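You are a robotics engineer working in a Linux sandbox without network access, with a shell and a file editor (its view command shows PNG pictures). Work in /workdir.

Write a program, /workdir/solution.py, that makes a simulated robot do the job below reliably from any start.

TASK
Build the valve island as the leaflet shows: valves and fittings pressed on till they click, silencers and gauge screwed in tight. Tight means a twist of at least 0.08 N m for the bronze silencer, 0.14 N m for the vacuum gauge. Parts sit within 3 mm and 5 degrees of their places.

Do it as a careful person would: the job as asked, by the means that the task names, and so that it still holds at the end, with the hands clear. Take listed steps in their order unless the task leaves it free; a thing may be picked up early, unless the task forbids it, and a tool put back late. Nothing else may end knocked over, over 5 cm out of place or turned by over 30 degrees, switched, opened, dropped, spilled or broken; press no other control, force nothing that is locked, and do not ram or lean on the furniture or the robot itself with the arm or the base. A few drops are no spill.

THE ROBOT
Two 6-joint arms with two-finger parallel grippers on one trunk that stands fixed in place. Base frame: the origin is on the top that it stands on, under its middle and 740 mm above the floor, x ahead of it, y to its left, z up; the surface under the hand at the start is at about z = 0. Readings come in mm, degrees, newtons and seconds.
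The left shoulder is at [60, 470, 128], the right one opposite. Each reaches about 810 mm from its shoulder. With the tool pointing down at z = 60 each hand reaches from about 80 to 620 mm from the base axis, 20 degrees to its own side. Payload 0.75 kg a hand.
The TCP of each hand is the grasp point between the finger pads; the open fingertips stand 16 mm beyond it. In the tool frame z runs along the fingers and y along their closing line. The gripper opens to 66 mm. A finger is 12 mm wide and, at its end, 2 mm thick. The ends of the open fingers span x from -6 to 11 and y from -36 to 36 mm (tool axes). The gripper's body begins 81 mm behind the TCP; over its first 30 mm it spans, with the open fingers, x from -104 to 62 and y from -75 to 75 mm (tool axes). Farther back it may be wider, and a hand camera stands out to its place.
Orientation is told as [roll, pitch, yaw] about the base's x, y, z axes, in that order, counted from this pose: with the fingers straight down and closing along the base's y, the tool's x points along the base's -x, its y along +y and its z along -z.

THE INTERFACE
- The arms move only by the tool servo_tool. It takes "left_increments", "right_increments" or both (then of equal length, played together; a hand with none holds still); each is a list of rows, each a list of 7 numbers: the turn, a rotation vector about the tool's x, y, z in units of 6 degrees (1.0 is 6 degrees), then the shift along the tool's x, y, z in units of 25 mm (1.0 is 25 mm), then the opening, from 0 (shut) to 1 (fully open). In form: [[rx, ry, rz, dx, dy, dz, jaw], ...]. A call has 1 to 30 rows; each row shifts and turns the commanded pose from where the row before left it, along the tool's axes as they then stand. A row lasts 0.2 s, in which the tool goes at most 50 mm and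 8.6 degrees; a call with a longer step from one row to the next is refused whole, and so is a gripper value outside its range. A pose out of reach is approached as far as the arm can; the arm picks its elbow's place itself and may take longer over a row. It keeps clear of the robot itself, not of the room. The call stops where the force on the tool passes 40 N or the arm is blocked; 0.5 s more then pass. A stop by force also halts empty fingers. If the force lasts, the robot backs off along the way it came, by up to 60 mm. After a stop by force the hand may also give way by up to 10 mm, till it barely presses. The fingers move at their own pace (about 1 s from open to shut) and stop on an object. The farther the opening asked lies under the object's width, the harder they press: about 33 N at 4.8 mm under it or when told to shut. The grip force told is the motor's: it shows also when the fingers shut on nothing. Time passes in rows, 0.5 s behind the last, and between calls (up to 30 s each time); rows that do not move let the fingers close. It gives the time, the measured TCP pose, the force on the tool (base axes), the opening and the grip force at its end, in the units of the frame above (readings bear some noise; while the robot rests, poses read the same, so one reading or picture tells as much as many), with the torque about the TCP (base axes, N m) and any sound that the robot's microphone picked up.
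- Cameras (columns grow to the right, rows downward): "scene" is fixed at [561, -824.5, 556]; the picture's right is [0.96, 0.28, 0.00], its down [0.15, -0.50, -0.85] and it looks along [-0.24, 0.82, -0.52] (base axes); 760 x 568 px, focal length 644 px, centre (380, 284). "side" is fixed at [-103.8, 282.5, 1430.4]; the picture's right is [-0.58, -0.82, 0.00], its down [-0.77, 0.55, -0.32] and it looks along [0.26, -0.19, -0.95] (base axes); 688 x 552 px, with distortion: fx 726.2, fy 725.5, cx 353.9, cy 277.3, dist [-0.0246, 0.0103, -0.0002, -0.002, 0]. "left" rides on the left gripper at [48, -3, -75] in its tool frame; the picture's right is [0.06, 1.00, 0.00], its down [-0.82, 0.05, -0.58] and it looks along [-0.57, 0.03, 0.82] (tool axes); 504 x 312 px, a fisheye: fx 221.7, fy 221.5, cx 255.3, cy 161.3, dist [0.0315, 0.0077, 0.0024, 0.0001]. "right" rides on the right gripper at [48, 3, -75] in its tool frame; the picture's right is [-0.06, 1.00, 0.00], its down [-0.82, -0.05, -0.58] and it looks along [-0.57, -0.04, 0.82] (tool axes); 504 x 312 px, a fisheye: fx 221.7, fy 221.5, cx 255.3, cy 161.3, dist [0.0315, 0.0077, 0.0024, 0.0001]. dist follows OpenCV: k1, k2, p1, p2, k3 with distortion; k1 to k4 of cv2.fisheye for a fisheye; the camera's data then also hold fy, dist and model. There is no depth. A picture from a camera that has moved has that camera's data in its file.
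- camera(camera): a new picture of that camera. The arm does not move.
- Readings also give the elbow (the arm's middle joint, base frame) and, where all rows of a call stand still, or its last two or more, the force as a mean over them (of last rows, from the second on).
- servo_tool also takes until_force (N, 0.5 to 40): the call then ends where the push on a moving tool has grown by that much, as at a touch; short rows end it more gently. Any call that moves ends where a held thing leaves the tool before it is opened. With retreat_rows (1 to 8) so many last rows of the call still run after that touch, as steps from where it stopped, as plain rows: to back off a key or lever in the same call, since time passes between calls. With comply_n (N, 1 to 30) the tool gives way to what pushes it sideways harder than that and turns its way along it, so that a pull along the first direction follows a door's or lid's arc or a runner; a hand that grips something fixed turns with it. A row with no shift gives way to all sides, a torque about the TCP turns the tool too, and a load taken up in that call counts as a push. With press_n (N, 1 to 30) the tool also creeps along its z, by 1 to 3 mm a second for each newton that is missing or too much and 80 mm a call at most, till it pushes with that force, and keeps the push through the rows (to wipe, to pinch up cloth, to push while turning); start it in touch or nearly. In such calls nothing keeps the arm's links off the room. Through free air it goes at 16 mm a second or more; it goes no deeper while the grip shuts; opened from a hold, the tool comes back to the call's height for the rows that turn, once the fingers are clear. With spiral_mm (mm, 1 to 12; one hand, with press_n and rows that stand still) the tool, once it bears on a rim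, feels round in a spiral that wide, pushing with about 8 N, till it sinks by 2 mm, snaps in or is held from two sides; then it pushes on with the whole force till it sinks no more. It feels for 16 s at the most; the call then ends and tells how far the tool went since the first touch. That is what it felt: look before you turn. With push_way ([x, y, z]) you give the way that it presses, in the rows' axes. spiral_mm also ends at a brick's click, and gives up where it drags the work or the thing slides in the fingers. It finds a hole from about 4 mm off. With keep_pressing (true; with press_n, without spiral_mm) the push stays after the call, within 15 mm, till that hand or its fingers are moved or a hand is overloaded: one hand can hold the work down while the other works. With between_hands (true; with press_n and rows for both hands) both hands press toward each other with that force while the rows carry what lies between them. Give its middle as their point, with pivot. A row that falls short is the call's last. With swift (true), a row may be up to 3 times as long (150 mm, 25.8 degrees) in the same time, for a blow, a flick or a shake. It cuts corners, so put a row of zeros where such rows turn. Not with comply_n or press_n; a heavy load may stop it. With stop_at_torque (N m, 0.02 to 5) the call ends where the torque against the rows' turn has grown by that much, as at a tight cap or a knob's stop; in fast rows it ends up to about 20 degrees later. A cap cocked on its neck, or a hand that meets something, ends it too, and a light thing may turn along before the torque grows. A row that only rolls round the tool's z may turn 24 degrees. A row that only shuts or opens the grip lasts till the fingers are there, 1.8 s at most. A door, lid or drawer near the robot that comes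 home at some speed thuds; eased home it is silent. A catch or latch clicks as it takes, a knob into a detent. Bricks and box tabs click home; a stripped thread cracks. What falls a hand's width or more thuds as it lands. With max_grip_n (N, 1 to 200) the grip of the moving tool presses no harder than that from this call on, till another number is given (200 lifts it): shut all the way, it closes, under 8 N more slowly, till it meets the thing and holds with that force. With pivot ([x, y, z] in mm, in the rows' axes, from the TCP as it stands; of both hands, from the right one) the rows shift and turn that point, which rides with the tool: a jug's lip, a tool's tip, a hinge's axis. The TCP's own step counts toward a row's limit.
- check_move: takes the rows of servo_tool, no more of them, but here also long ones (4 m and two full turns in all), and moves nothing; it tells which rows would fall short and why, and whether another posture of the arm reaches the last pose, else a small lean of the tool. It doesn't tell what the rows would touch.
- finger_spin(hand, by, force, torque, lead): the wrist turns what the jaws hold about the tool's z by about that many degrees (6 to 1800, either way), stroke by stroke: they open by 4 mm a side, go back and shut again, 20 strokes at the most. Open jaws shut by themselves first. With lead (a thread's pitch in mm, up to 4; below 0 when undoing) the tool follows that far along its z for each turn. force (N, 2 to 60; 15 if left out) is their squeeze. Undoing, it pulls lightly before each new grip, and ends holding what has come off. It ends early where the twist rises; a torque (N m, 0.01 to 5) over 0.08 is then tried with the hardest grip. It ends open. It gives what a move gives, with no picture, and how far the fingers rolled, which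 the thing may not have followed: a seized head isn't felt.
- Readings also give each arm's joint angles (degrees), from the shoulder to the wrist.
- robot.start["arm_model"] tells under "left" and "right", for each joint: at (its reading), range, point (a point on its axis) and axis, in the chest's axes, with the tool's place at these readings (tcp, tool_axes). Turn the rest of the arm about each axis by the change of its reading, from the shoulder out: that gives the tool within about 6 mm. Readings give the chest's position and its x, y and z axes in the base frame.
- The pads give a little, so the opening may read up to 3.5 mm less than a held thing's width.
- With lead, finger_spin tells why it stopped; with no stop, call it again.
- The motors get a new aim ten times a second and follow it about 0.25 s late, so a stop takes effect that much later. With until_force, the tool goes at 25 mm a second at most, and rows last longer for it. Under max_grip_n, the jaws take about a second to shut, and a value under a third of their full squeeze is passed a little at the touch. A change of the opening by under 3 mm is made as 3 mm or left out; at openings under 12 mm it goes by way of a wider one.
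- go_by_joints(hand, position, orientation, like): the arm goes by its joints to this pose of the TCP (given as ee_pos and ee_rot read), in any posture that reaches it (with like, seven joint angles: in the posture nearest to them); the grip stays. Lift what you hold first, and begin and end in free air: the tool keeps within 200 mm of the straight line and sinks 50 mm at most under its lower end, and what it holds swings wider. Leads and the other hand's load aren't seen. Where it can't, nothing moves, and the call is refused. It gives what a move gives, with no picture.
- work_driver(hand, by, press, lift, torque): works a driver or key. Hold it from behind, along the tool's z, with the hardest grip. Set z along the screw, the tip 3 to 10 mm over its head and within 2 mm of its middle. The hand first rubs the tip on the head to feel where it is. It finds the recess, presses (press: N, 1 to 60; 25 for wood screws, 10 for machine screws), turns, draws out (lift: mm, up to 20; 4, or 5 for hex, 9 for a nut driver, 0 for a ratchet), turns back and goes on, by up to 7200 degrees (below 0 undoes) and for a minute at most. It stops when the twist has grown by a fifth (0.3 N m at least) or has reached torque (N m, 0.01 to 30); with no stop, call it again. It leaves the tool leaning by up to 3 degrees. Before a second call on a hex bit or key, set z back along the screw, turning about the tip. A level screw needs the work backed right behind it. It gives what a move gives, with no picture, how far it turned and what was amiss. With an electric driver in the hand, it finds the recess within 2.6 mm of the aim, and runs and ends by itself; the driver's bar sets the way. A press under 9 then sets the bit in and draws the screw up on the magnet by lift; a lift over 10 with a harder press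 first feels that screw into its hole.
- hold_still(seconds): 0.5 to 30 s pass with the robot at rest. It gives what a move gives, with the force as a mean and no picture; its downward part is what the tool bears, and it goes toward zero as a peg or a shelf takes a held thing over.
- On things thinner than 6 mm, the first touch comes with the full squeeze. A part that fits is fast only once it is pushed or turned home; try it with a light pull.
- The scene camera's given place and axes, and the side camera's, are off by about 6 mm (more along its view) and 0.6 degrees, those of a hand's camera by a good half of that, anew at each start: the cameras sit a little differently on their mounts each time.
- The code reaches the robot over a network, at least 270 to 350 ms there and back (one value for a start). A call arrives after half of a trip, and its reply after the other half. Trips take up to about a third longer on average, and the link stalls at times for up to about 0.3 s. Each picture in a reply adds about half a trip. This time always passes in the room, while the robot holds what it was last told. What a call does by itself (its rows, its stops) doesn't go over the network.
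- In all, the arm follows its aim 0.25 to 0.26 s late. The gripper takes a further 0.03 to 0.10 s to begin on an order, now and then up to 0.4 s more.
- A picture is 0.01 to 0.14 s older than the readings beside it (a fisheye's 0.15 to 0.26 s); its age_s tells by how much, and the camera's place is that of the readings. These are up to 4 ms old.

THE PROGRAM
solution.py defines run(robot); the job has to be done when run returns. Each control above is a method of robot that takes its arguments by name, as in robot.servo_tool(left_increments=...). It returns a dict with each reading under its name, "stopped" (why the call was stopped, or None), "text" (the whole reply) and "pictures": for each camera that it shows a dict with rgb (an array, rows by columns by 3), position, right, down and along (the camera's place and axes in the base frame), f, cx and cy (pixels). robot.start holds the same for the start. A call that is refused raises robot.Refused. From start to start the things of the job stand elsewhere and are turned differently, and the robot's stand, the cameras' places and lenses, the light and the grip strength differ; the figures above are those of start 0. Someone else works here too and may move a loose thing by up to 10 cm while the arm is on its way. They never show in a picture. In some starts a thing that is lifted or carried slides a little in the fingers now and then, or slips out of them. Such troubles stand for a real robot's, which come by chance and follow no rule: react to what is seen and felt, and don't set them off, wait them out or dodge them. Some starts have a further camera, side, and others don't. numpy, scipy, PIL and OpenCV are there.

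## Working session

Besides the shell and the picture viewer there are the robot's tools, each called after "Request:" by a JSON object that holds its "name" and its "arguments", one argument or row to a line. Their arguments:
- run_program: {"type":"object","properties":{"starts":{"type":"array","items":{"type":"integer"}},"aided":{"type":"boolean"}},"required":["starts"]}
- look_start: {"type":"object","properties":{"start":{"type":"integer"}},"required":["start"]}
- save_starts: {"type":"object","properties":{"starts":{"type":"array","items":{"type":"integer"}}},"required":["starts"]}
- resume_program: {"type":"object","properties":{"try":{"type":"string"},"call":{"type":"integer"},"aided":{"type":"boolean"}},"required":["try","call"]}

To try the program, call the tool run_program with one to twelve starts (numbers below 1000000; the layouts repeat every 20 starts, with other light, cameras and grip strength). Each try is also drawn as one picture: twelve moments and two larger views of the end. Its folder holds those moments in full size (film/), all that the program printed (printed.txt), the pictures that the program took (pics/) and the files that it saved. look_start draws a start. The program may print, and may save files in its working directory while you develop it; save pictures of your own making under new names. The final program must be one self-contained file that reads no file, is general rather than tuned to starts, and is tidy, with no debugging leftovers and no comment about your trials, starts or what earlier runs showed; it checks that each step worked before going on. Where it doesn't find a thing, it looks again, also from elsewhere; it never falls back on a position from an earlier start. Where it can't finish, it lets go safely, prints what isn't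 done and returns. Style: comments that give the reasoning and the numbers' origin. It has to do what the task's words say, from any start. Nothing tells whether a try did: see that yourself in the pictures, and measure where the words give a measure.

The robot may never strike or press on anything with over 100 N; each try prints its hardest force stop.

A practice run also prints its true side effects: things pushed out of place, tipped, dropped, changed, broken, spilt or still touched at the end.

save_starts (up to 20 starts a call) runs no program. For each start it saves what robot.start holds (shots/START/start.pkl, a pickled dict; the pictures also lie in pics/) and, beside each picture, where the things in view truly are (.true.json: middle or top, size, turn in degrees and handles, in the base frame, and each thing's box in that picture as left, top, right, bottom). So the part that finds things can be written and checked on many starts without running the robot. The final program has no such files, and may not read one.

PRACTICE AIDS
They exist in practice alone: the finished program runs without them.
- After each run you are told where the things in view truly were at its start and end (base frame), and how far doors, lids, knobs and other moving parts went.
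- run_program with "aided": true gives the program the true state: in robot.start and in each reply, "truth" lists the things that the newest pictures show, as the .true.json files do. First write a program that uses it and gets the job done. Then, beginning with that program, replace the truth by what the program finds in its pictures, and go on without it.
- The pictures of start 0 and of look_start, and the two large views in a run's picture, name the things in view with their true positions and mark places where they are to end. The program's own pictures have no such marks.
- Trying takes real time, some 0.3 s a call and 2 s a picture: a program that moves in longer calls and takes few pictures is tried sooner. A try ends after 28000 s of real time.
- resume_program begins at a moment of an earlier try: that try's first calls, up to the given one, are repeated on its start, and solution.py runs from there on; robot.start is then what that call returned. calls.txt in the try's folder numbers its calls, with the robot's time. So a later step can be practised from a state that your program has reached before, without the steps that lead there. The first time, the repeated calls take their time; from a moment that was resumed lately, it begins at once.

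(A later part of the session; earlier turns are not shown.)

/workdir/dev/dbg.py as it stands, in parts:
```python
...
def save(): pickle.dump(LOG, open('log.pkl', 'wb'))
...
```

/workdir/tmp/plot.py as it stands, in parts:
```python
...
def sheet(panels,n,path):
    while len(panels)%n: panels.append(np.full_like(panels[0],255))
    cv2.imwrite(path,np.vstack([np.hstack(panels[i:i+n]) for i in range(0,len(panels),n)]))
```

```bash
cd /workdir && sed -n 60,330p src/b_arm.py | cut -c1-150
```

```text
class Arm:
    """One arm. It keeps three things apart: the command, the motors' readings and the true joint angles.

    The true angles are the readings plus six offsets, which calibrate() finds. The readings trail the command by
    the sag and the friction of each joint; moves add that trail to the command beforehand.
    """

    def __init__(self, robot, side):
        self.robot, self.side = robot, side
        self.offset = np.zeros(6)
        self.heard = set()                      # the sounds during its calls
        self.failures = []                      # tool poses at which a grip has failed
        self.take(robot.start)
        self.jaw = min(1.0, (self.gap + 0.5) / FULL_GAP)
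        self.command = self.q.copy()
        self.way = np.zeros(6)                  # the way each joint went last
        picture = robot.start["pictures"][side]
        axes = Rotation.from_matrix(np.array([picture["right"], picture["down"], picture["along"]]).T).as_matrix()
        self.told_mount = inverse(self.tool) @ make_pose(axes, picture["position"])
        self.mount = self.finger_mount = self.told_mount        # the camera in the tool's frame

    def take(self, reply):
        """Notes a reply's readings. The joint angles come rounded to 0.1 degrees, so the pose refines them."""
        self.reply = reply
        rough = np.delete(reply[self.side + "_joint angles"], 2)
        turn = Rotation.from_euler("xyz", reply[self.side + "_ee_rot"], degrees=True).as_matrix()
        tool = forward(self.side, rough)
        miss = np.r_[reply[self.side + "_ee_pos"] - tool[:3, 3],
                     Rotation.from_matrix(turn @ FINGERS_DOWN[:3, :3] @ tool[:3, :3].T).as_rotvec(degrees=True)]
        weight = np.array([1, 1, 1, 3, 3, 3.0])
        rows = np.vstack([jacobian(self.side, rough) * weight[:, None], 3 * np.eye(6)])
        self.q = rough + np.linalg.lstsq(rows, np.r_[miss * weight, np.zeros(6)], rcond=None)[0]
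        self.gap = reply[self.side + "_finger_gap"]
        self.force = np.array(reply[self.side + "_contact_force"])
        self.heard |= set(re.findall(r"\w+", str(reply.get("heard") or "")))

    @property
    def tool(self):
        return forward(self.side, self.q + self.offset)

    def joints_for(self, tools):
        return backward(self.side, tools) - self.offset

    def trail(self, q, way):
        """Reading minus command for joints that come to rest after going the given ways (+1, -1).

        The numbers are the joints' friction and sag, measured in free air. Only the shoulder's depend on the posture,
        by the torque (N m) with which the arm's weight loads it.
        """
        upper, fore, wrist, tool = links(self.side, q)
        out = unit(np.cross(upper[:3, 1], [0, 0, 1.0]))
        elbow, hand, tcp = ((f[:3, 3] - upper[:3, 3]) @ out / 1000 for f in (fore, wrist, tool))
        load = 9.81 * (0.78 * elbow + 0.92 * hand + 0.36 * tcp)
        rising = np.array([-0.17, -0.25 + 0.07 * load, -0.2, -0.25, -0.25, -0.28])
        falling = np.array([0.17, 0.8 + 0.215 * load, 1.05, 0.25, 0.35, 0.28])
        return np.where(way > 0, rising, np.where(way < 0, falling, (rising + falling) / 2))

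    def call(self, control, **arguments):
        try:
            self.take(getattr(self.robot, control)(**arguments))
        except self.robot.Refused as refusal:
            raise Trouble("the robot refused a move (%s)" % refusal) from None
        return self.reply

    def play(self, commands, rest=0, **options):
        """Sends joint commands as rows, one or more to each, and tells whether all of them were carried out."""
        rows, q = [], self.command
        for goal in commands:
            parts = 1
            while True:
                tools = [forward(self.side, q + (goal - q) * i / parts) for i in range(parts + 1)]
                steps = np.array([to_vector(inverse(a) @ b) for a, b in zip(tools, tools[1:])])
                # A row may go 50 mm and 8.6 degrees.
                if np.linalg.norm(steps[:, :3], axis=1).max() < 48 and np.linalg.norm(steps[:, 3:], axis=1).max() < 8.4:
                    break
                parts += 1
            rows += [[*(step[3:] / 6), *(step[:3] / 25), self.jaw] for step in steps]
            q = goal
        rows += [[0, 0, 0, 0, 0, 0, self.jaw]] * rest
        for first in range(0, len(rows), 30):
            chunk = [[float(v) for v in row] for row in rows[first:first + 30]]
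            reply = self.call("servo_tool", **{self.side + "_increments": chunk}, **options)
            if reply["stopped"] or "out of reach" in reply["text"]:
                "spiral_mm" in options or print("   STOP", [l for l in reply["text"].split("\n") if not l.startswith(("left", "right", "chest"))], sel
                self.lose_track()
                return False
        self.command = q
        return True

    def lose_track(self):
        """After a stop the robot has set the command anew, near to where the arm stands."""
        self.command, self.way = self.q.copy(), np.zeros(6)

    def follow(self, path, rest=0, **options):
        """Takes the readings along a path of joint angles, a row to each."""
        commands, q, way = [], self.q, self.way.copy()
        held = self.q - self.command
        for goal in path:
            going = np.abs(goal - q) > 0.02
            turning_back = going & (np.sign(goal - q) != way)
            way = np.where(going, np.sign(goal - q), way)
            held = np.where(going, self.trail(goal, way), held)
            if not commands and turning_back.any() and len(path) > 1:
                commands.append(q - held)       # takes up the friction first, so that all joints set off together
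            commands.append(goal - held)
            q = goal
        done = self.play(commands, rest, **options)
        if done:
            self.way = way
        return done

    def glide(self, tool, step=6.0, **options):
        """Takes the tool to a pose in a straight line, by step mm a row."""
        start = self.tool
        gap = to_vector(inverse(start) @ tool)
        count = int(np.ceil(max(np.linalg.norm(gap[:3]) / step, np.linalg.norm(gap[3:]) / min(step, 6.0), 1)))
        path = self.joints_for(np.array([between(start, tool, (i + 1) / count) for i in range(count)]))
        if not np.isfinite(path).all() or np.abs(np.diff(np.vstack([self.q, path]), axis=0)).max() > 40:
            raise Trouble("a straight move is out of reach")
        return self.follow(path, **options)

    def swing(self, goals, **options):
        """Goes through the given joint angles, straight in joint space, at up to 40 mm and 7.5 degrees a row."""
        path, q = [], self.q
        for goal in goals:
            tools = [forward(self.side, q + (goal - q) * i / 8) for i in range(9)]
            steps = np.array([to_vector(inverse(a) @ b) for a, b in zip(tools, tools[1:])])
            count = int(np.ceil(8 * max(np.linalg.norm(steps[:, :3], axis=1).max() / 40,
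                                        np.linalg.norm(steps[:, 3:], axis=1).max() / 7.5, 0.1)))
            path += [q + (goal - q) * (i + 1) / count for i in range(count)]
            q = goal
        return self.follow(path, **options)

    def nudge(self, step):
        """Shifts the tool by step (mm, base frame), at 3 mm a row."""
        turn = np.linalg.solve(jacobian(self.side, self.q + self.offset), np.r_[step, 0, 0, 0])
        way = np.sign(turn) * (np.abs(turn) > 0.03)
        # A joint first has to cross what is left of its friction. That is known only to some tenths of a degree.
        slack = way * (self.q - self.command - self.trail(self.q, way))
        turn += way * np.maximum(slack - [0.12, 0.35, 0.35, 0.3, 0.3, 0.3], 0)
        self.way = np.where(way, way, self.way)
        rows = int(np.linalg.norm(step) / 3) + 1
        return self.play([self.command + turn * (i + 1) / rows for i in range(rows)])

    def bear(self, tool, force):
        """Has the tool push straight down with about force newtons, keeping to the vertical through a pose.

        The joints are springs. Just lowering the command would push sideways too, so each joint is wound up by the
        torque that the push needs of it. Their stiffness (N m a radian) is measured from how far they give under a
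        push; the shoulder gives by a further 0.3 degrees.
        """
        q = self.joints_for(raised(tool, self.tool[2, 3] - tool[2, 3]))
        torques = -force * np.degrees(jacobian(self.side, q + self.offset)[2]) / 1000
        wound = np.degrees(torques / [230, 215, 325, 80, 115, 15]) + [0, 0.3, 0, 0, 0, 0]
        command = q - self.trail(q, np.zeros(6)) + wound
        return self.play(np.linspace(self.command, command, 3)[1:], rest=1)

    def funnel(self, tool, way, point=FINGERTIP, length=12.0):
        """Brings a point of the tool exactly to its place, coming along way from about length mm off.

        A joint that turns back must first cross its friction, which makes corrections on the spot futile. So the hand
        comes in by ever smaller steps, each aimed anew, on the slant that best keeps the three big joints turning.
        """
        goal = apply(tool, point)
        sides = unit(np.indices((5, 5)).reshape(2, -1).T - 2.0)
        slants = np.array([length * (np.array([x, y, 0]) / 4 - way) for x, y in sides])
        turns = np.linalg.solve(jacobian(self.side, self.joints_for(tool) + self.offset), np.c_[slants, 0 * slants].T)
        slant = slants[np.argmax(np.nan_to_num(np.abs(turns[:3].T) * [2, 1, 1]).min(1))]
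        tools = np.array([shift(*slant * share) @ tool for share in (1.4, 1.4, 1.2, 1.0)])
        self.resync()
        if not np.isfinite(self.joints_for(tools)).all() or not self.follow(self.joints_for(tools)):
            raise Trouble("the arm can't come near")
        for share in (0.65, 0.35, 0.15, 0.0):
            if not self.nudge(goal + slant * share - apply(self.tool, point)):
                raise Trouble("the arm was stopped")
        print("      funnel", apply(self.tool, point) - goal, to_vector(inverse(tool) @ self.tool)[3:])  #DBG
        return apply(self.tool, point) - goal

    def descend(self, tool, way=UP, point=FINGERTIP, step=4.0):
        """Lowers a point of the tool to its place by steps that are each aimed anew. Returns how far it stays short.

        Where the hand bears on something, the soft arm's command goes on. It stops at 5 mm of that, some 8 N. If no
        such push is read, the joints' friction alone may be holding the hand back, by up to 11 mm.
        """
        def miss():
            return apply(self.tool, point) - apply(tool, point)

        lag = 0
        for _ in range(int(miss() @ way / step) + 5):
            height = miss() @ way
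            if height < 1 or lag > (5 if self.force @ way > 4.5 else 11):
                break
            down = min(height, step + step / 2 * (height < 1.5 * step))
            if not self.nudge(-0.7 * (miss() - height * way) - down * way):
                break
            lag = max(lag + down - (height - miss() @ way), 0)
            print("    lower", miss(), self.force, *self.heard)  #DBG
        return miss() @ way

    def relax(self):
        """Brings the command back to where the arm stands, so that it presses on nothing."""
        self.play([self.q - self.trail(self.q, np.zeros(6))])
        self.way = np.zeros(6)

    def roll(self, degrees):
        """Rolls the tool about its z, by up to 24 degrees a row. Returns the motor's twist at the end, in N m.

        The robot ends the roll if the fingers slip far on what they hold; the twist then counts as without bounds.
        """
        count = max(int(np.ceil(abs(degrees) / 23)), 1)
        rows = [[0, 0, float(degrees) / count / 6, 0, 0, 0, self.jaw]] * count
        reply = self.call("servo_tool", **{self.side + "_increments": rows})
        self.command = self.command + [0, 0, 0, 0, 0, degrees * SIGN[self.side]]
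        if reply["stopped"] or "out of reach" in reply["text"]:
            print("   STOP", reply["stopped"])  #DBG
            self.lose_track()
            if "left the tool" in reply["text"]:
                return np.inf
            raise Trouble("the wrist was stopped")
        return float(-self.tool[:3, 2] @ reply[self.side + "_torque"])

    def set_gap(self, gap, rows=1, **options):
        self.jaw = float(np.clip(gap / FULL_GAP, 0, 1))
        self.play([], rows, **options)

    def resync(self):
        """Gives the command anew, as a whole. Summed up from many rows, it strays by some millimetres."""
        tool = forward(self.side, self.command)
        angles = Rotation.from_matrix((tool @ FINGERS_DOWN)[:3, :3]).as_euler("xyz", degrees=True)
        self.call("go_by_joints", hand=self.side, position=tool[:3, 3].tolist(), orientation=angles.tolist(),
                  like=np.insert(self.command, 2, 0).tolist())

    def seek(self, width):
        """Has the robot feel for a hole in a spiral of this width. That moves the command, so it is given anew."""
        down = (-forward(self.side, self.command)[2, :3]).tolist()
        self.play([], 2, press_n=8, spiral_mm=width, push_way=down)
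        print("    seek", self.reply["clock"], [l[-22:] for l in self.reply["text"].split("\n") if "first touch" in l], bool(self.reply["stopped"]))  
        self.command, self.way = self.q - self.trail(self.q, np.zeros(6)), np.zeros(6)
        self.resync()

    def look(self):
        picture = self.robot.camera(camera=self.side)["pictures"][self.side]
        return View(picture, self)
```

```bash
cd /workdir && cat runs/024_start77/pics/100_*.json | head -40; grep -h Trouble runs/02[0-4]_*/printed.txt | sed 's/^ *//' | cut -c1-90 | sort | uniq -c | sort -rn | head -40; grep -h "STOP" runs/02[0-3]_*/printed.txt | cut -c1-260 | head -40; sed -n 296,400p src/k_main.py
```

```text
{"position": [446.0, -188.8, 251.0], "right": [-0.7006, -0.7136, 0.0023], "down": [-0.5819, 0.5731, 0.5771], "along": [-0.4131, 0.4029, -0.8166], "f": 221.7, "cx": 255.3, "cy": 161.3, "fy": 221.5, "dist": [0.0315, 0.0077, 0.0024, 0.0001], "model": "fisheye", "age_s": 0.218}     14 Trouble: the arm was stopped on its way.
      6 Trouble: a solenoid valve is not where it was.
      5 Trouble: the fingers met something beside a bronze silencer.
      5 Trouble: the arm can't come near.
      5 Trouble: a solenoid valve can't be reached from above.
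      3 Trouble: a vacuum gauge does not get tight.
      2 Trouble: the manifold block is not where it was.
      2 Trouble: a valve seal is not where it was.
      2 Trouble: a vacuum gauge is not made out in the hand.
      2 Trouble: a solenoid valve is not on its seat.
      2 Trouble: a push-in fitting is not where it was.
      2 Trouble: a bronze silencer is not where it was.
      1 Trouble: the wrist was stopped.
      1 Trouble: the arm was stopped.
      1 Trouble: a valve seal has turned too far in the fingers.
      1 Trouble: a vacuum gauge is still in the hand.
      1 Trouble: a vacuum gauge is not where it was.
      1 Trouble: a solenoid valve is still in the hand.
      1 Trouble: a solenoid valve is not right down.
      1 Trouble: a solenoid valve has turned too far in the fingers.
      1 Trouble: a solenoid valve has slipped out of the fingers.
      1 Trouble: a push-in fitting has turned too far in the fingers.
      1 Trouble: a bronze silencer is not on its seat.
   STOP ['clock: 105.6', 'stopped in row 2 (right hand): the held thing left the tool; the commanded pose is now the measured one'] [0.7 0.6 1. ]
   STOP stopped in row 14 (right hand): the force on the tool passed its limit at 43 N (the readings are from after the stop); the commanded pose is now the measured one
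   STOP stopped in row 9 (right hand): the held thing left the tool; the commanded pose is now the measured one
   STOP stopped in row 14 (right hand): the held thing left the tool; the commanded pose is now the measured one
   STOP ['clock: 781.7', 'head pan, tilt: [-7.8, 49.9]', 'stops so far: 1, the hardest at 45 N', 'stopped in row 3 (left hand): the force on the tool passed its limit at 45 N (the readings are from after the stop); the commanded pose is now the measured one'] 
   STOP ['clock: 732.4', 'stops so far: 1, the hardest at 40 N', 'stopped in row 3 (left hand): the force on the tool passed its limit at 40 N (the readings are from after the stop); the commanded pose is now the measured one'] [-2.4  2.2 -1.1]
   STOP ['clock: 1515.0', 'stopped in row 13 (left hand): the held thing left the tool; the commanded pose is now the measured one'] [ 0.1 -0.7 -0.6]
   STOP ['clock: 857.5', 'stops so far: 1', 'stopped in row 5 (right hand): the arm was blocked; the commanded pose is now the measured one'] [-3.2 -4.4 -2.5]
   STOP ['clock: 1961.3', 'stops so far: 1', 'stopped in row 9 (right hand): the held thing left the tool; the commanded pose is now the measured one'] [0.1 0.  0.4]
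   STOP ['clock: 1075.3', 'stopped in row 5 (right hand): the held thing left the tool; the commanded pose is now the measured one'] [-1.8 -1.1 -1. ]
   STOP ['clock: 1424.4', 'stopped in row 9 (left hand): the held thing left the tool; the commanded pose is now the measured one'] [0.4 0.3 0.6]
   STOP ['clock: 1613.2', 'stopped in row 11 (left hand): the held thing left the tool; the commanded pose is now the measured one'] [0.  0.7 0. ]
   STOP ['clock: 1939.0', 'stopped in row 8 (right hand): the held thing left the tool; the commanded pose is now the measured one'] [ 0.  -0.2  0.2]
   STOP ['clock: 2108.7', 'stopped in row 13 (left hand): the held thing left the tool; the commanded pose is now the measured one'] [-1.3  1.7 -0.9]
   STOP ['clock: 808.2', 'stopped in row 5 (right hand): the held thing left the tool; the commanded pose is now the measured one'] [-0.9 -0.6 -0.5]
   STOP ['clock: 693.6', 'head pan, tilt: [8.8, 58.3]', 'stopped in row 7 (left hand): the held thing left the tool; the commanded pose is now the measured one'] [-1.2  1.3 -0.2]
   STOP ['clock: 1030.4', 'stopped in row 7 (right hand): the held thing left the tool; the commanded pose is now the measured one'] [-1.4 -2.8  0. ]
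   STOP ['clock: 2245.8', 'stopped in row 14 (left hand): the held thing left the tool; the commanded pose is now the measured one'] [ 1.   0.5 -2.4]
   STOP ['clock: 1106.1', 'stopped in row 16 (right hand): the held thing left the tool; the commanded pose is now the measured one'] [ 1.6 -0.1 -0.5]

    def recover(self):
        """Gets the hands free and empty, and looks at the place where the trouble was."""
        try:
            self.empty_hands()
            self.review(self.focus, 150)
        except SETBACKS as trouble:
            isinstance(trouble, Trouble) or print("Error", __import__("traceback").format_exc())  #DBG
            print("Trouble: %s." % trouble)

    def finish(self):
        """Takes both hands clear, and prints what is not done."""
        for step in (self.empty_hands, *(lambda arm=arm: self.park(arm, self.room()) for arm in self.arms)):
            try:
                step()
            except SETBACKS as trouble:
                print("Trouble: %s." % trouble)
        undone = ["%s %d" % (kind.name, number + 1) for kind in KINDS for number in range(len(kind.seats))
                  if not self.is_done(kind, number)]
        print("Not done: %s." % ", ".join(undone) if undone else "The valve island is built.")


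def run(robot):
    job = Job(robot)
    try:
        job.build()
    except SETBACKS as trouble:
        isinstance(trouble, Trouble) or print("Error", __import__("traceback").format_exc())  #DBG
        print("Giving up: %s." % trouble)
    job.finish()
```

```bash
cd /workdir && cat src/j_job.py | grep -v '#DBG'
```

```text
# ---------------------------------------------------------------- handling the parts

GRIP_HOLDS = 27     # N. A part slides in the fingers under a harder push; push fits click at about 20.


class Hands(Lookout):
    """Takes parts up and puts them down. move is the move whose part is in a hand, if any."""

    def __init__(self, robot):
        super().__init__(robot)
        self.move = None

    def spots(self, part):
        """Free places on the bench: one that both arms reach well."""
        return self.room(without=part).free_spots([(240, 0)])

    def holds(self, move):
        """Whether the fingers stand at the part's width. Their pads give by up to 3.5 mm."""
        return -4.5 < move.arm.gap - move.width < 2.5

    def look_in_hand(self, move):
        """Measures how the part sits in the hand, and returns the picture."""
        if not self.holds(move):
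            raise Trouble("a %s has slipped out of the fingers" % move.part.kind.name)
        view = move.arm.look()
        held, merit = track(move.part.kind, move.held, view)
        if merit < 0.35:
            raise Trouble("a %s is not made out in the hand" % move.part.kind.name)
        move.held = held
        return view

    def withdraw(self, arm, load=None, room=None):
        """Takes a hand straight up till it is free, or as far as the arm can."""
        tool = arm.tool
        heights = hover_height(room or self.room(), tool, arm.gap, load) * [0.3, 0.5, 0.75, 1]
        way = raised(np.tile(tool, (4, 1, 1)), heights, way_out(tool))
        for goal in way[np.isfinite(arm.joints_for(way)).all(1)][-1:]:
            arm.glide(goal, rest=1)

    def pick(self, move):
        part, arm, kind, room = move.part, move.arm, move.part.kind, self.room()
        tool = part.pose @ inverse(move.held)
        way = way_out(tool)
        self.take_turn(arm, room)
        room.travel(arm, arm.joints_for(raised(tool, hover_height(room, tool, move.gap)[0] + 5, way)), move.gap)

        # Someone may have moved the part meanwhile.
        view, about, blockers = arm.look(), shift(*kind.middle), self.blockers(part.middle, part)
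        pose, merit = refine(kind, part.pose, [view], (1, 1, 1, 2, 2, 2), about, blockers)
        if merit < 0.3 or kind.apart(pose, part.pose) > 4:
            raise Trouble("a %s is not where it was" % kind.name)
        part.pose = fit_edges(part.views + 2 * [view], kind.shape, pose, (1, 1, 1, 2, 2, 2), (3, 2), about, blockers)[0]
        tool, part.views = part.pose @ inverse(move.held), []

        arm.failures.append(tool)       # till the part is seen in the hand
        arm.funnel(raised(tool, max(4, -room.spare(tool, move.gap, (6, 1, 6, 3))[0]), way), -way)
        if arm.descend(raised(tool, 0.3, way), way) > 3.2:
            raise Trouble("the fingers met something beside a %s" % kind.name)
        arm.set_gap(0, rows=3, max_grip_n=kind.squeeze)
        if not self.holds(move):
            arm.set_gap(max(move.gap, arm.gap + 4), rows=2)
            raise Trouble("the fingers missed a %s" % kind.name)
        # The fingers centre the part between them; any other miss of the hand stays.
        self.move, move.held = move, shift(*(inverse(arm.tool) @ tool)[:3, 3] * [1, 0, 1]) @ move.held
        self.withdraw(arm, move.load, self.room(without=part))
        self.look_in_hand(move)
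        arm.failures.pop()

    def carry(self, move, least):
        """Carries the held part to hover at least so high over its goal."""
        room, tool = self.room(without=move.part), move.goal @ inverse(move.held)
        height = hover_height(room, tool, move.width, move.load, least)[0]
        room.travel(move.arm, move.arm.joints_for(raised(tool, height)), load=move.load)

    def let_go(self, move):
        move.part.pose = move.arm.tool @ move.held
        move.arm.set_gap(move.gap, rows=2)
        self.move = None
        self.withdraw(move.arm)

    def set_down(self, move, goals=()):
        """Lays the held part on the bench: at one of the goals, or else in any way that the grip allows."""
        arm, part, room = move.arm, move.part, self.room(without=move.part)
        move.to_seat, spots = False, self.spots(part)
        if not (len(goals) and move.aim(goals, room)) and not move.aim(resting_poses(part.kind, spots), room):
            move.goal = shift(*spots[0] - apply(arm.tool, FINGERTIP) + [0, 0, 20]) @ arm.tool @ move.held
        self.carry(move, 20)
        try:
            self.look_in_hand(move)
            doubt = 0
        except Trouble:
            doubt = 20      # mm by which the part may hang higher or lower; the hand feels its way down through that
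        tool = aligned(part.kind, arm.tool, move.held, move.goal)
        part_down = -apply(tool, move.load)[:, 2].min()
        fingers_down = 1.5 - apply(tool, np.vstack(both_fingers(FINGER[0], move.gap)))[:, 2].min()
        arm.glide(raised(tool, max(part_down, fingers_down) + 7 + doubt))
        arm.descend(raised(tool, max(part_down - doubt, fingers_down) - 0.5), step=5.0)
        self.let_go(move)

    def insert(self, move):
        """Leads the held part onto its pegs or into its port, and pushes a push fit home. Tells whether it clicked.

        Pictures place it to about a millimetre, which is more than its play. So if it stays on the rim, the robot
        feels for the hole; if that fails too, the part is lifted and measured again.
        """
        arm, kind = move.arm, move.part.kind
        seat, inside = inverse(self.block) @ move.goal, kind.travel - 2.7

        def miss():
            return apply(arm.tool, tip) - apply(tool, tip)

        for attempt in range(4):
            move.goal = self.block @ seat
            self.carry(move, kind.travel + 18)
            view = self.look_in_hand(move)
            goal = self.local_block([view], move.goal[:3, 3], [(kind.shape, view.tool @ move.held)]) @ seat
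            tool = aligned(kind, arm.tool, move.held, goal)
            if not self.room(without=move.part).clear(raised(tool, kind.drop), move.width, Room.GRADES[0])[0]:
                raise Trouble("a %s has turned too far in the fingers" % kind.name)
            tip = apply(move.held, [0, 0, -kind.travel * kind.is_round])        # the part's end that goes first
            for _ in range(2):
                if np.linalg.norm(arm.funnel(raised(tool, kind.travel + 2), -UP, tip)[:2]) < 1:
                    break
            arm.heard.clear()
            arm.descend(raised(tool, kind.drop), UP, tip)
            # A valve's pegs resist from their very tips, so only a push tells whether they have found their holes.
            if kind is VALVES:
                self.push(arm, tool, GRIP_HOLDS, inside)
            if miss()[2] > inside and kind is not SEALS:
                arm.relax()
                arm.seek(3 + attempt % 2)
                tool = shift(*miss()[:2]) @ tool
                if kind is VALVES:
                    self.push(arm, tool, GRIP_HOLDS, inside)
            if kind is FITTINGS and miss()[2] < inside:
                self.push(arm, shift(*miss()[:2]) @ tool, GRIP_HOLDS)
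            entered = miss()[2] < inside
            arm.relax()
            if "snap" in arm.heard or entered and kind not in (VALVES, FITTINGS):
                return "snap" in arm.heard
            if entered:
                # The hand may have sunk only because the part gave way in the fingers. But one that is on its way in
                # (a valve with both holes, 16 mm from its middle) may be wedged, and is better pressed on than pulled.
                self.look_in_hand(move)
                off = inverse(goal) @ arm.tool @ move.held
                if off[2, 3] + 16 * np.linalg.norm(off[2, :2]) < kind.travel - 1.5:
                    return False
            arm.glide(raised(arm.tool, 18 + max(kind.travel - miss()[2], 0)))
        raise Trouble("a %s does not go in" % kind.name)

    def push(self, arm, tool, most, rim=np.inf):
        """Pushes down toward a tool pose, harder and harder, till there is a click or the push reads most newtons.

        If a good push leaves the tool more than rim mm high, the part is taken to stand on something.
        """
        for force in (10, 15, *range(19, most + 10, 3)):
            if "snap" in arm.heard or not arm.bear(tool, force):
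                break
            if arm.force[2] > most or force > 21 and arm.tool[2, 3] - tool[2, 3] > rim:
                break


def aligned(kind, tool, held, goal):
    """The tool pose nearest to tool that brings a part, held at this pose in the tool's frame, to goal."""
    if kind.is_round:
        pose = tool @ held
        turn = Rotation.align_vectors([goal[:3, 2]], [pose[:3, 2]])[0].as_matrix()
        goal = make_pose(turn @ pose[:3, :3], goal[:3, 3])
    return goal @ inverse(held)
```

```bash
cd /workdir && cat > tmp/sheet2.py <<'EOF'
import sys,glob,re,os
from PIL import Image,ImageDraw
run,t0,t1=sys.argv[1],float(sys.argv[2]),float(sys.argv[3])
calls=[l.split() for l in open('runs/%s/calls.txt'%run)]
cams=[(int(c[0]),float(c[1])) for c in calls if c[3]=='camera']
pics=sorted(f for f in glob.glob('runs/%s/pics/*.png'%run) if not os.path.basename(f).startswith('000'))
print(len(cams),len(pics))
sel=[(c,p) for c,p in zip(cams,pics) if t0<=c[1]<=t1]
step=int(sys.argv[4]) if len(sys.argv)>4 else 1
sel=sel[::step]
n=len(sel); cols=4 if n<=16 else 6; w=1512//cols; h=w*312//504
S=Image.new('RGB',(cols*w,-(-n//cols)*h))
for i,(c,p) in enumerate(sel):
    im=Image.open(p).convert('RGB').resize((w,h),Image.LANCZOS); ImageDraw.Draw(im).text((2,2),'%d %.0fs %s'%(*c,os.path.basename(p)[:-4]),fill='yellow')
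    S.paste(im,(i%cols*w,i//cols*h))
S.save('tmp/sheet.png'); print(n)
EOF
python3 - <<'EOF'
import re
for s in (77,80,81):
    calls=[l.split() for l in open('/workdir/runs/024_start%d/calls.txt'%s)]
    seq=''.join({'camera':'C','servo_tool':'.','go_by_joints':'j'}.get(c[3],'?') for c in calls)
    print(s)
    for i in range(0,len(seq),150): print('%5d %6s'%(i+1,calls[i][1]),seq[i:i+150])
EOF
```

```text
77
    1    0.2 CCjj..C..C..C.C.C.C.C.C.C.C.C.C..C.C.C.C.C.C.C...C..C.C.C.C.C.C.C.C.C.C.C.C.C.C.C.C.C.C.C.C.C.C.C.C.C..C.C.C.C.C.C.C.C.C.C.C.C.C.C.C.C.C.C.C.C.C..Cj..
  151  362.6 .......C.Cj............C...C.C.C.Cj.........C.Cj...........C..C.C.C..Cj........C.Cj.....j............C...C.C.C..Cj.........C.Cj............C...C.C.C..
  301  625.4 Cj............C.Cj.....j................C...j..................C.C..C.C.C.Cj............C.C.....C.C.C.Cj............C..Cj.............C...j...........
  451  914.6 ......C.C..C.C.C...C.C.C.C.C.C.C.C.C.C.C.C.Cj.............C......C.C.C.C.C.C.C.C.C.C.C.C.Cj............C..Cj..............C....j................C.C..C
  601 1218.4 .C.C.Cj............C.C.....C.C.C.Cj............C..Cj.....j...............C...j..................C.C.C.C.C..Cj..........C.Cj.....j................C...C
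  751 1506.4 .C.C...Cj..........C......C.C.C.C.C.C.C.C.C.C.C.C...Cj..........C.Cj.....j...............C..C.C.C..Cj..........C..C............C.C.C...Cj..........C.C
  901 1800.7 j.....j...................C...C.C.C..Cj..........C..C........C.C.C...Cj..........C.Cj.................C...C.C.C...Cj..........C.Cj.....j............C.
 1051 2069.9 Cj..........................................C..C.C..C.C.C...Cj...........C.Cj.....j............C...Cj.................................C...C.C.C..Cj...
 1201 2344.7 ........C.Cj...........C.Cj.....................................C....
80
    1    0.2 CCjj..C.C.C.C.C.C.C..C.C.C.C..C.C.C.C.C.C..C.C.C.C.C.C.C.C.C.C.C.C.C.C.C.C.C.C.C.C.C.C.C.C.C.C.C..C.C.C.C.C.C.C.C.C.C.C.C.C.C.C.C.C.C.C.C.C.C.Cj......
  151  321.4 ..C.C.....C.C.C..Cj..........C.Cj...........C..C.C.C.Cj........C.Cj.....j..........C...C.C.C..Cj.........C.Cj...........C...C.C.C.Cj.........C.Cj.....
  301  559.4 j............C...C.C.C...Cj............C.Cj...............C...j................C.C..C.C.C.Cj.............C.Cj.....j..................C....j...........
  451  819.8 ....C.C..C.C.C.Cj............C.Cj.................C...j.................C.C..C.C.C..Cj...........C.C.........C.C.C.Cj............C..Cj................
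  601 1095.6 .C....j..................C.C..C.C.C...Cj.........C.Cj...................C...C.C.C..Cj...........C.Cj..................C...C.C.C..Cj...........C.Cj....
  751 1348.5 .j..........j........C...C.C.C..Cj.........C.C........C.C.C...Cj..........C.Cj.................C...C.C..C.C.C...Cj.....C.C.C.C.C.C.C.C.C.C.C.C.C...Cj.
  901 1664.4 ...............C..Cj..........C.Cj.................................C...C.C.C...Cj...........C.Cj.....j.........j...C...Cj.............................
 1051 1924.2 .......C...C.C.C...Cj..........C.C......C.C.C..Cj..................C..Cj.....j.........j...C..Cj...................................C....
81
    1    0.2 CCjj..C.C.C.C.C.C..C.C.C.C.C.C..C.C.C.C.C.C.C..C.C.C.C.C.C.C.C.C.C.C.C.C.C.C.C.C.C.C.C.C.C.C.C.C.C.C..C.C.C.C.C.C.C.C.C.C.C.C.C.C.C.C.C.C.C.C.Cj......
  151  331.3 ...C.Cj.....j...........C.C.C.C.Cj........C.Cj............C...C.C.C..Cj.........C.C.......C.C.C.Cj........C.Cj...........C...C.C.C.Cj........C.Cj.....
  301  574.9 ......C..C.C.C.Cj.............C.Cj.................C...j................C.C..C.C.C.Cj............C.Cj.....j.................C...j................C.C..
  451  866.1 C.C.C.Cj............C.Cj.....j...............C...j.................C.C..C.C.C.Cj.............C.C.....C.C.C.Cj............C..Cj.....j.................C
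  601 1124.4 ...j...............C.C.C.C.C...Cj..........C.Cj..................C...C.C.C...Cj..........C.C.......C.C.C...Cj...........C.Cj.....j.................C..
  751 1398.8 .C.C.C..Cj..........C.C.......C.C.C...Cj.........C.Cj.....j...................C..C.C.C..Cj..........C.C......C.C.C...Cj..........C.Cj..........j......
  901 1649.9 ...C...C.C.C..Cj..........C.C.......C.C.C...Cj....C.C.C.C.C.C.C.C.C.C.C.C.C.C...Cj...........C..Cj...........C.Cj...................................C.
 1051 1962.1 ..C.C.C..Cj..........C.C......C.C.C...Cj....C.C.C.C.C.C.C.C.C.C.C.C.C...Cj..........C..Cj...........C...C.C...C.C.C.C.C.C.C.C.C.C.C.C.C...Cj..........
 1201 2246.1 .C..C.......C.C.C...Cj...........C..Cj...........C.Cj...................................C...C.C.C...Cj...........C.Cj..........C.Cj...................
 1351 2521.8 ................C...
```

```bash
cd /workdir && python3 tmp/sheet2.py 024_start81 2040 2260
```

```text
280 280
35
```

View /workdir/tmp/sheet.png

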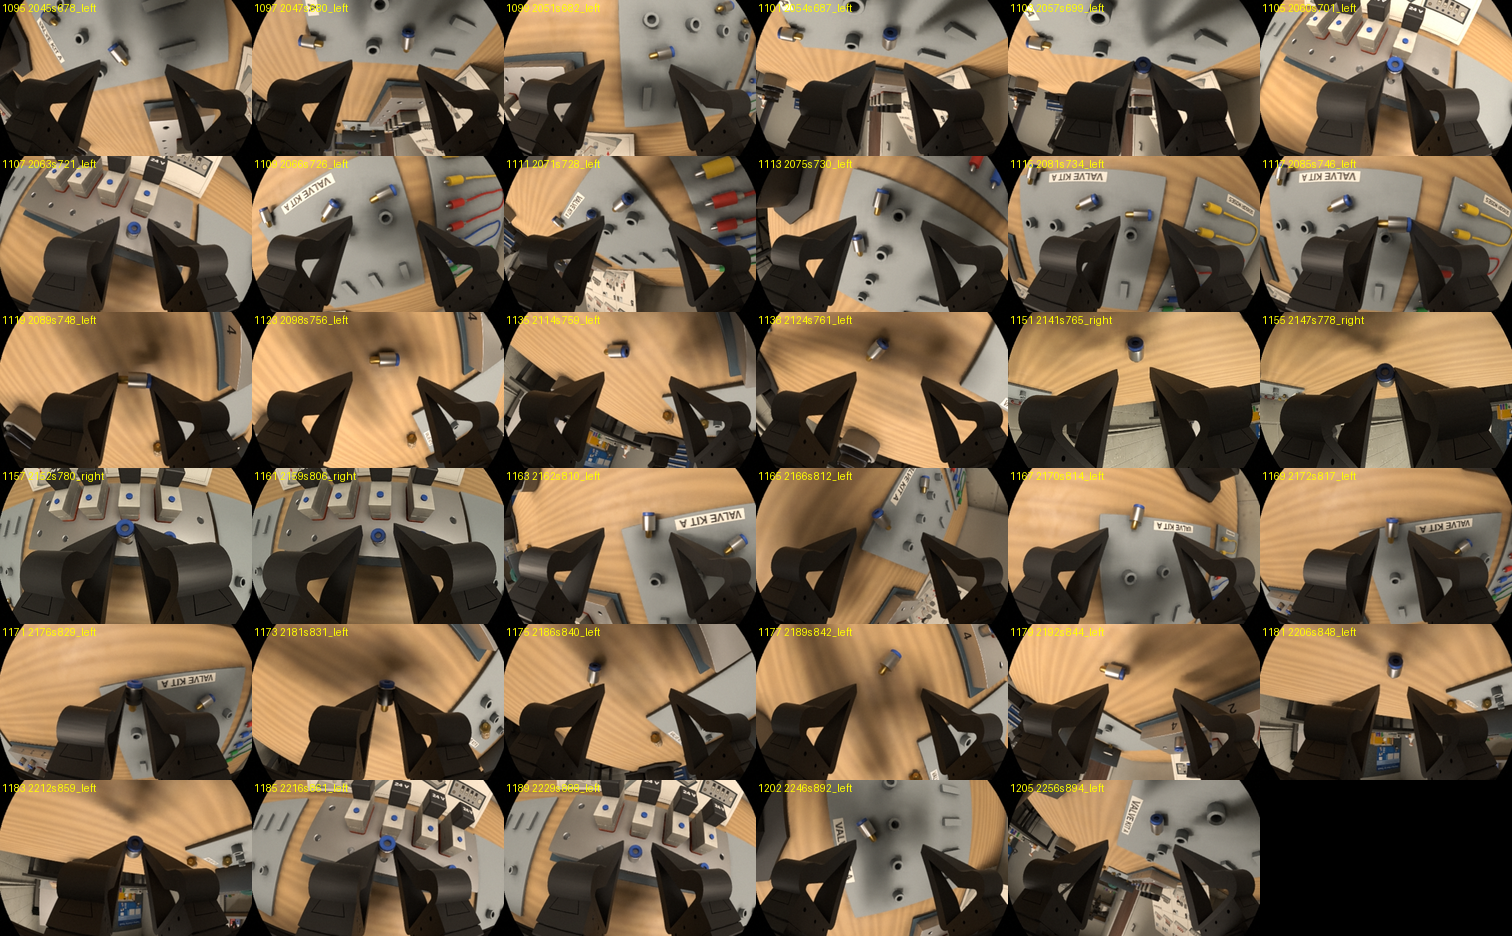

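```bash
cd /workdir && sed -i "s/startswith('000'))$/startswith('000'))\npics.sort(key=lambda f:int(os.path.basename(f).split('_')[0]))/" tmp/sheet2.py && python3 tmp/sheet2.py 024_start81 2095 2215
```

```text
280 280
18
```

View /workdir/tmp/sheet.png

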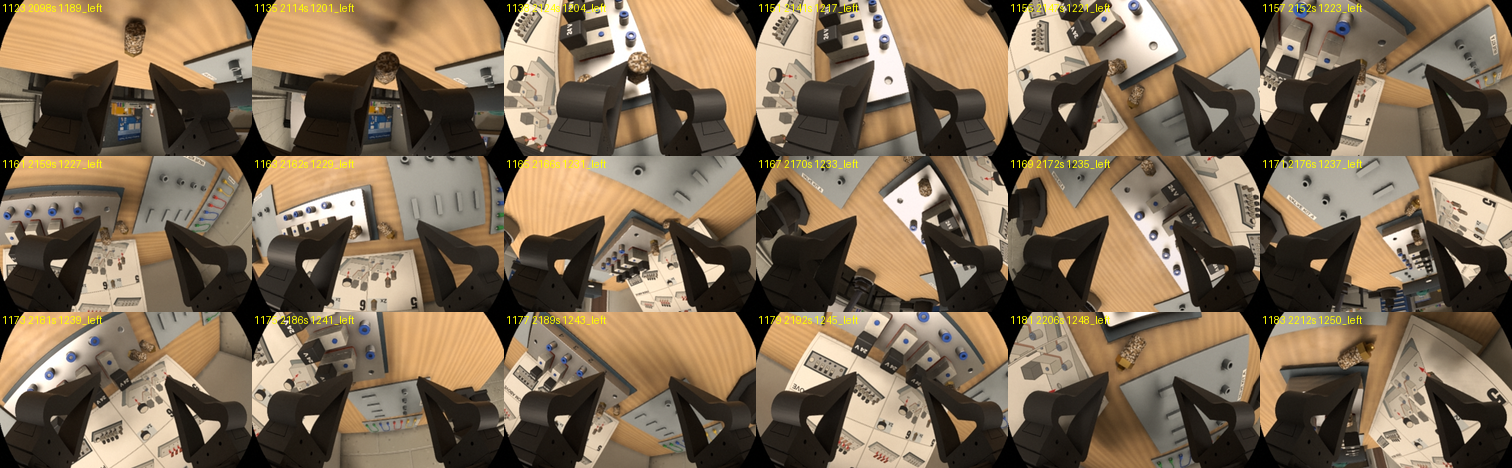

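```bash
cd /workdir && python3 - <<'EOF'
import sys,subprocess
from PIL import Image
ims=[]
for a,b in ((1030,1075),(1520,1560)):
    subprocess.run(['python3','tmp/sheet2.py','024_start77',str(a),str(b)]); ims.append(Image.open('tmp/sheet.png').copy())
S=Image.new('RGB',(1512,sum(i.size[1] for i in ims))); y=0
for i in ims: S.paste(i,(0,y)); y+=i.size[1]
S.save('tmp/sheet.png')
EOF
sed -n 1,215p src/k_main.py | grep -v '#DBG'
```

```text
250 250
9
250 250
4


# ---------------------------------------------------------------- the job

THREAD = 1080       # degrees from where a thread catches to where its part is tight


class Job(Hands):
    def build(self):
        for attempts_left in (2, 1, 0):
            try:
                self.survey()
                break
            except SETBACKS as trouble:
                print("Trouble: %s." % trouble)
                if not attempts_left:
                    raise
        self.focus = self.block[:3, 3]      # where the work is going on
        self.assemble()

    def assemble(self):
        """Fills the seats in the leaflet's order. Each round does the next thing that the seat's state calls for."""
        for kind in KINDS:
            for number in range(len(kind.seats)):
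                troubles = 0
                while not self.is_done(kind, number):
                    try:
                        part = self.on_seat(kind, number)
                        if self.move:
                            raise Trouble("a %s is still in the hand" % self.move.part.kind.name)
                        if part is None:
                            self.bring(kind, number)
                        elif not part.checked:
                            self.inspect(part)
                        elif kind.twist:
                            self.screw(part)
                        else:
                            self.press_from_above(part)
                    except SETBACKS as trouble:
                        print("Trouble: %s." % trouble)
                        troubles += 1
                        if troubles > 10:
                            raise
                        self.recover()

    def on_seat(self, kind, number):
        return next((part for part in self.parts if part.kind is kind and part.seat == number), None)

    def is_done(self, kind, number):
        part = self.on_seat(kind, number)
        return part is not None and part.fast and part.checked

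    def choose(self, kind, number):
        """The next move toward filling a seat, with the part that is easiest to bring there."""
        def plan(part):
            seat = self.block @ kind.seats[number]
            return plan_move(self.arms, part, seat, self.room(without=part), self.spots(part))

        if any(map(self.missing, KINDS[:KINDS.index(kind) + 1])):
            self.review(self.block[:3, 3], 1000)
        loose = [part for part in self.parts if part.kind is kind and part.seat is None]
        moves = {part: plan(part) for part in loose}
        while moves:
            part = min(loose, key=lambda part: moves[part].cost if moves[part] else 1000 + len(part.views))
            if part.views:
                break
            self.focus = part.middle
            self.examine(part)
            moves[part] = plan(part)
            if moves[part]:
                break
        if not moves or not moves[part]:
            raise Trouble("no %s can be gripped" % kind.name)
        return moves[part]

    def bring(self, kind, number):
        """Makes one move: a part goes to the seat, or to a place on the bench from where it can be gripped better."""
        for part in self.parts:
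            # One that was lost from sight or from the fingers may be there already, and must not be pulled off.
            if (part.kind is kind and part.seat is None and (part.clicked or part.pressed < 2)
                    and kind.apart(part.pose, self.block @ kind.seats[number]) < 4):
                part.seat, part.checked = number, False
                return
        move = self.choose(kind, number)
        part, arm = move.part, move.arm
        self.focus = part.middle
        self.pick(move)
        self.focus = move.goal[:3, 3]
        if not move.to_seat or not move.aim([self.block @ kind.seats[number]], self.room(without=part)):
            self.set_down(move, [] if move.to_seat else [move.goal])
            return
        part.clicked = self.insert(move)
        self.let_go(move)
        # A valve can click while it is askew by some degrees, and stay so. It still has to be pressed level.
        part.fast = kind is SEALS or kind is FITTINGS and part.clicked
        part.seat, part.pressed, part.turned = number, 0, 0
        part.pose = self.block @ kind.seats[number] @ shift(z=0 if part.fast or part.clicked else 3)
        self.glance(part, arm)

    def measure_on_seat(self, part, views):
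        """A part's pose in the frame of its seat, as the same pictures show both, and the merit of that fit."""
        kind, blockers = part.kind, self.blockers(part.middle, part)
        seat = self.local_block(views, part.middle) @ kind.seats[part.seat]
        off = inverse(self.block @ kind.seats[part.seat]) @ part.pose
        if kind is VALVES:
            # On its pegs a valve can only rise, and rock by up to 9 degrees about the line through them.
            guesses = [raised(seat, off[2, 3]) @ rot_y(lean) for lean in range(-6, 7, 3)]
            fits = [refine(kind, guess, views, (0.4, 0.7, 2, 2, 6, 2), np.eye(4), blockers) for guess in guesses]
        else:
            fits = [refine(kind, seat @ off, views, (1, 1, 3, 3, 3, 12), shift(*kind.middle), blockers)]
        if len(views) > 1 and max(merit for _, merit in fits) < 0.7:
            fits.append(self.measure(part, views, seat @ off))
        pose, merit = max(fits, key=lambda fit: fit[1])
        off = min(inverse(seat) @ pose @ kind.twins, key=lambda off: np.linalg.norm(to_vector(off)[3:]))
        return off, merit

    def glance(self, part, arm):
        """Checks a part on its seat in one picture from where the hand is. Any doubt is left to inspect()."""
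        kind, part.checked = part.kind, False
        off, merit = self.measure_on_seat(part, [arm.look()])
        height = off[2, 3]
        if merit > 0.7 and kind.apart(off, shift(z=height)) < 3 and height < (2 if part.fast else kind.travel - 2.7):
            part.pose, part.checked = self.block @ kind.seats[part.seat] @ off, True

    def inspect(self, part):
        """Checks a part on its seat in pictures from two sides.

        It has to sit within 3 mm and 5 degrees. Its pegs or its port see to that once it is right down and level.
        A valve's tilt is measured to a degree; it is pressed again from 2.5 degrees on, or more if that is no help.
        """
        kind, self.focus = part.kind, part.middle
        off, merit = self.measure_on_seat(part, self.look_closely(part.middle, 2))
        if merit > 0.45:
            part.pose = self.block @ kind.seats[part.seat] @ off
        height, tilt = off[2, 3], angle_between(off[:3, 2], UP) * (kind is VALVES)
        wedged = part.pressed > 1 and not part.clicked and (height > 2.5 or tilt > 4.5)
        # Rocked to the full, a valve has its top 9 mm aside.
        aside = kind.apart(off, shift(z=height)) > (11 if kind is VALVES else 7)
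        if merit < 0.45 or height > kind.travel - 1 or aside or wedged:
            part.seat, part.fast = None, False
            raise Trouble("a %s is not on its seat" % kind.name)
        part.checked = True
        if part.fast and (height > 2.5 or tilt > min(2 + part.pressed / 2, 5)):
            part.fast = False
            raise Trouble("a %s is not right down" % kind.name)

    def press_from_above(self, part):
        """Presses a part home with the shut fingertips. Far from its shoulder, an arm has to lean the tool for that."""
        kind, room = part.kind, self.room(without=part)
        seat = self.block @ kind.seats[part.seat]
        height = part.pose[2, 3] - seat[2, 3]
        # Leaning fingertips touch with their lower corner, 5 mm from their middle.
        leaning = np.array([rot_y(lean) @ FINGERS_DOWN @ shift(*-FINGERTIP) @ shift(x=5 * np.sign(lean))
                            for lean in range(-30, 31, 10)])
        tools = (shift(*apply(raised(seat, height), kind.crown)) @ AZIMUTHS[:, None] @ leaning).reshape(-1, 4, 4)
        # Of like ways, that is taken to which an arm has the shortest way.
        costs = np.array([rate(arm, tools, 0, room)[0] + angle_between(tools[:, :3, 2], -UP) / 10
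                          + np.nan_to_num(np.abs(arm.joints_for(tools) - arm.q).max(1)) / 120 for arm in self.arms])
        if not np.isfinite(costs.min()):
            raise Trouble("a %s can't be reached from above" % kind.name)
        arm, tool = self.arms[costs.min(1).argmin()], tools[costs.min(0).argmin()]
        room, self.focus = self.room(), part.middle
        self.take_turn(arm, room)
        arm.set_gap(arm.gap, max_grip_n=200)
        room.travel(arm, arm.joints_for(raised(tool, hover_height(room, tool, 0)[0])), 0)
        # A valve that is askew is met where its top is seen, and then pushed toward where that belongs.
        touch = shift(*(apply(part.pose, kind.crown) - apply(seat, kind.crown))[:2] * (kind is VALVES)) @ tool
        arm.funnel(raised(touch, 4), -UP)
        arm.heard.clear()
        part.checked = False
        arm.descend(raised(touch, -2 - height * (kind is SEALS)))
        if kind is not SEALS:
            self.push(arm, tool, (24 if part.clicked else 30) + 5 * bool(part.pressed))
        arm.relax()
        self.withdraw(arm)
        part.clicked, part.pressed = part.clicked or "snap" in arm.heard, part.pressed + 1
        # Push fits go home under 30 N at the most. One that has borne 35 N without a click is fast if it is right down.
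        part.fast, part.pose = kind is SEALS or part.clicked or part.pressed > 1, seat

    def screw(self, part):
        """Screws a part in, stroke by stroke, with the tool straight down on its axis."""
        kind, room = part.kind, self.room(without=part)
        width, rolls = kind.widths[0], np.arange(-160, 161, 10)
        # The fingertips reach 12 mm below the part's top.
        place = shift(*(self.block @ kind.seats[part.seat])[:2, 3], apply(part.pose, kind.crown)[2] - 12)
        options = []
        for arm in self.arms:
            tool = place @ rot_z(heading(place[:3, 3] - shoulder_of(arm.side))) @ FINGERS_DOWN @ shift(z=-FINGERTIP[2])
            tools = np.array([tool @ rot_z(roll) for roll in rolls])
            free = room.allows(arm, arm.joints_for(tools)) & room.clear(tools, width + 8, Room.GRADES[2])
            options += [(rolls[last] - rolls[first], -distance(place[:3, 3], shoulder_of(arm.side)), arm, tools[first])
                        for first in range(len(rolls)) for last in range(first, len(rolls))
                        if free[first:last + 1].all()]
        span, _, arm, tool = max(options, key=lambda option: option[:2], default=[0] * 4)
        if span < 60:
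            raise Trouble("there is no room to turn a %s" % kind.name)
        room, self.focus, part.checked = self.room(), part.middle, False
        self.take_turn(arm, room)
        room.travel(arm, arm.joints_for(raised(tool, hover_height(room, tool, width + 8)[0] + 10)), width + 10)
        tool[:2, 3] = (self.local_block([arm.look()], place[:3, 3]) @ kind.seats[part.seat])[:2, 3]
        arm.funnel(raised(tool, 15), -UP, np.zeros(3))
        arm.nudge(tool[:3, 3] - arm.tool[:3, 3])
        try:
            part.fast = self.run_down(arm, part, tool, span)
        finally:
            arm.relax()
            arm.set_gap(width + 10)
```

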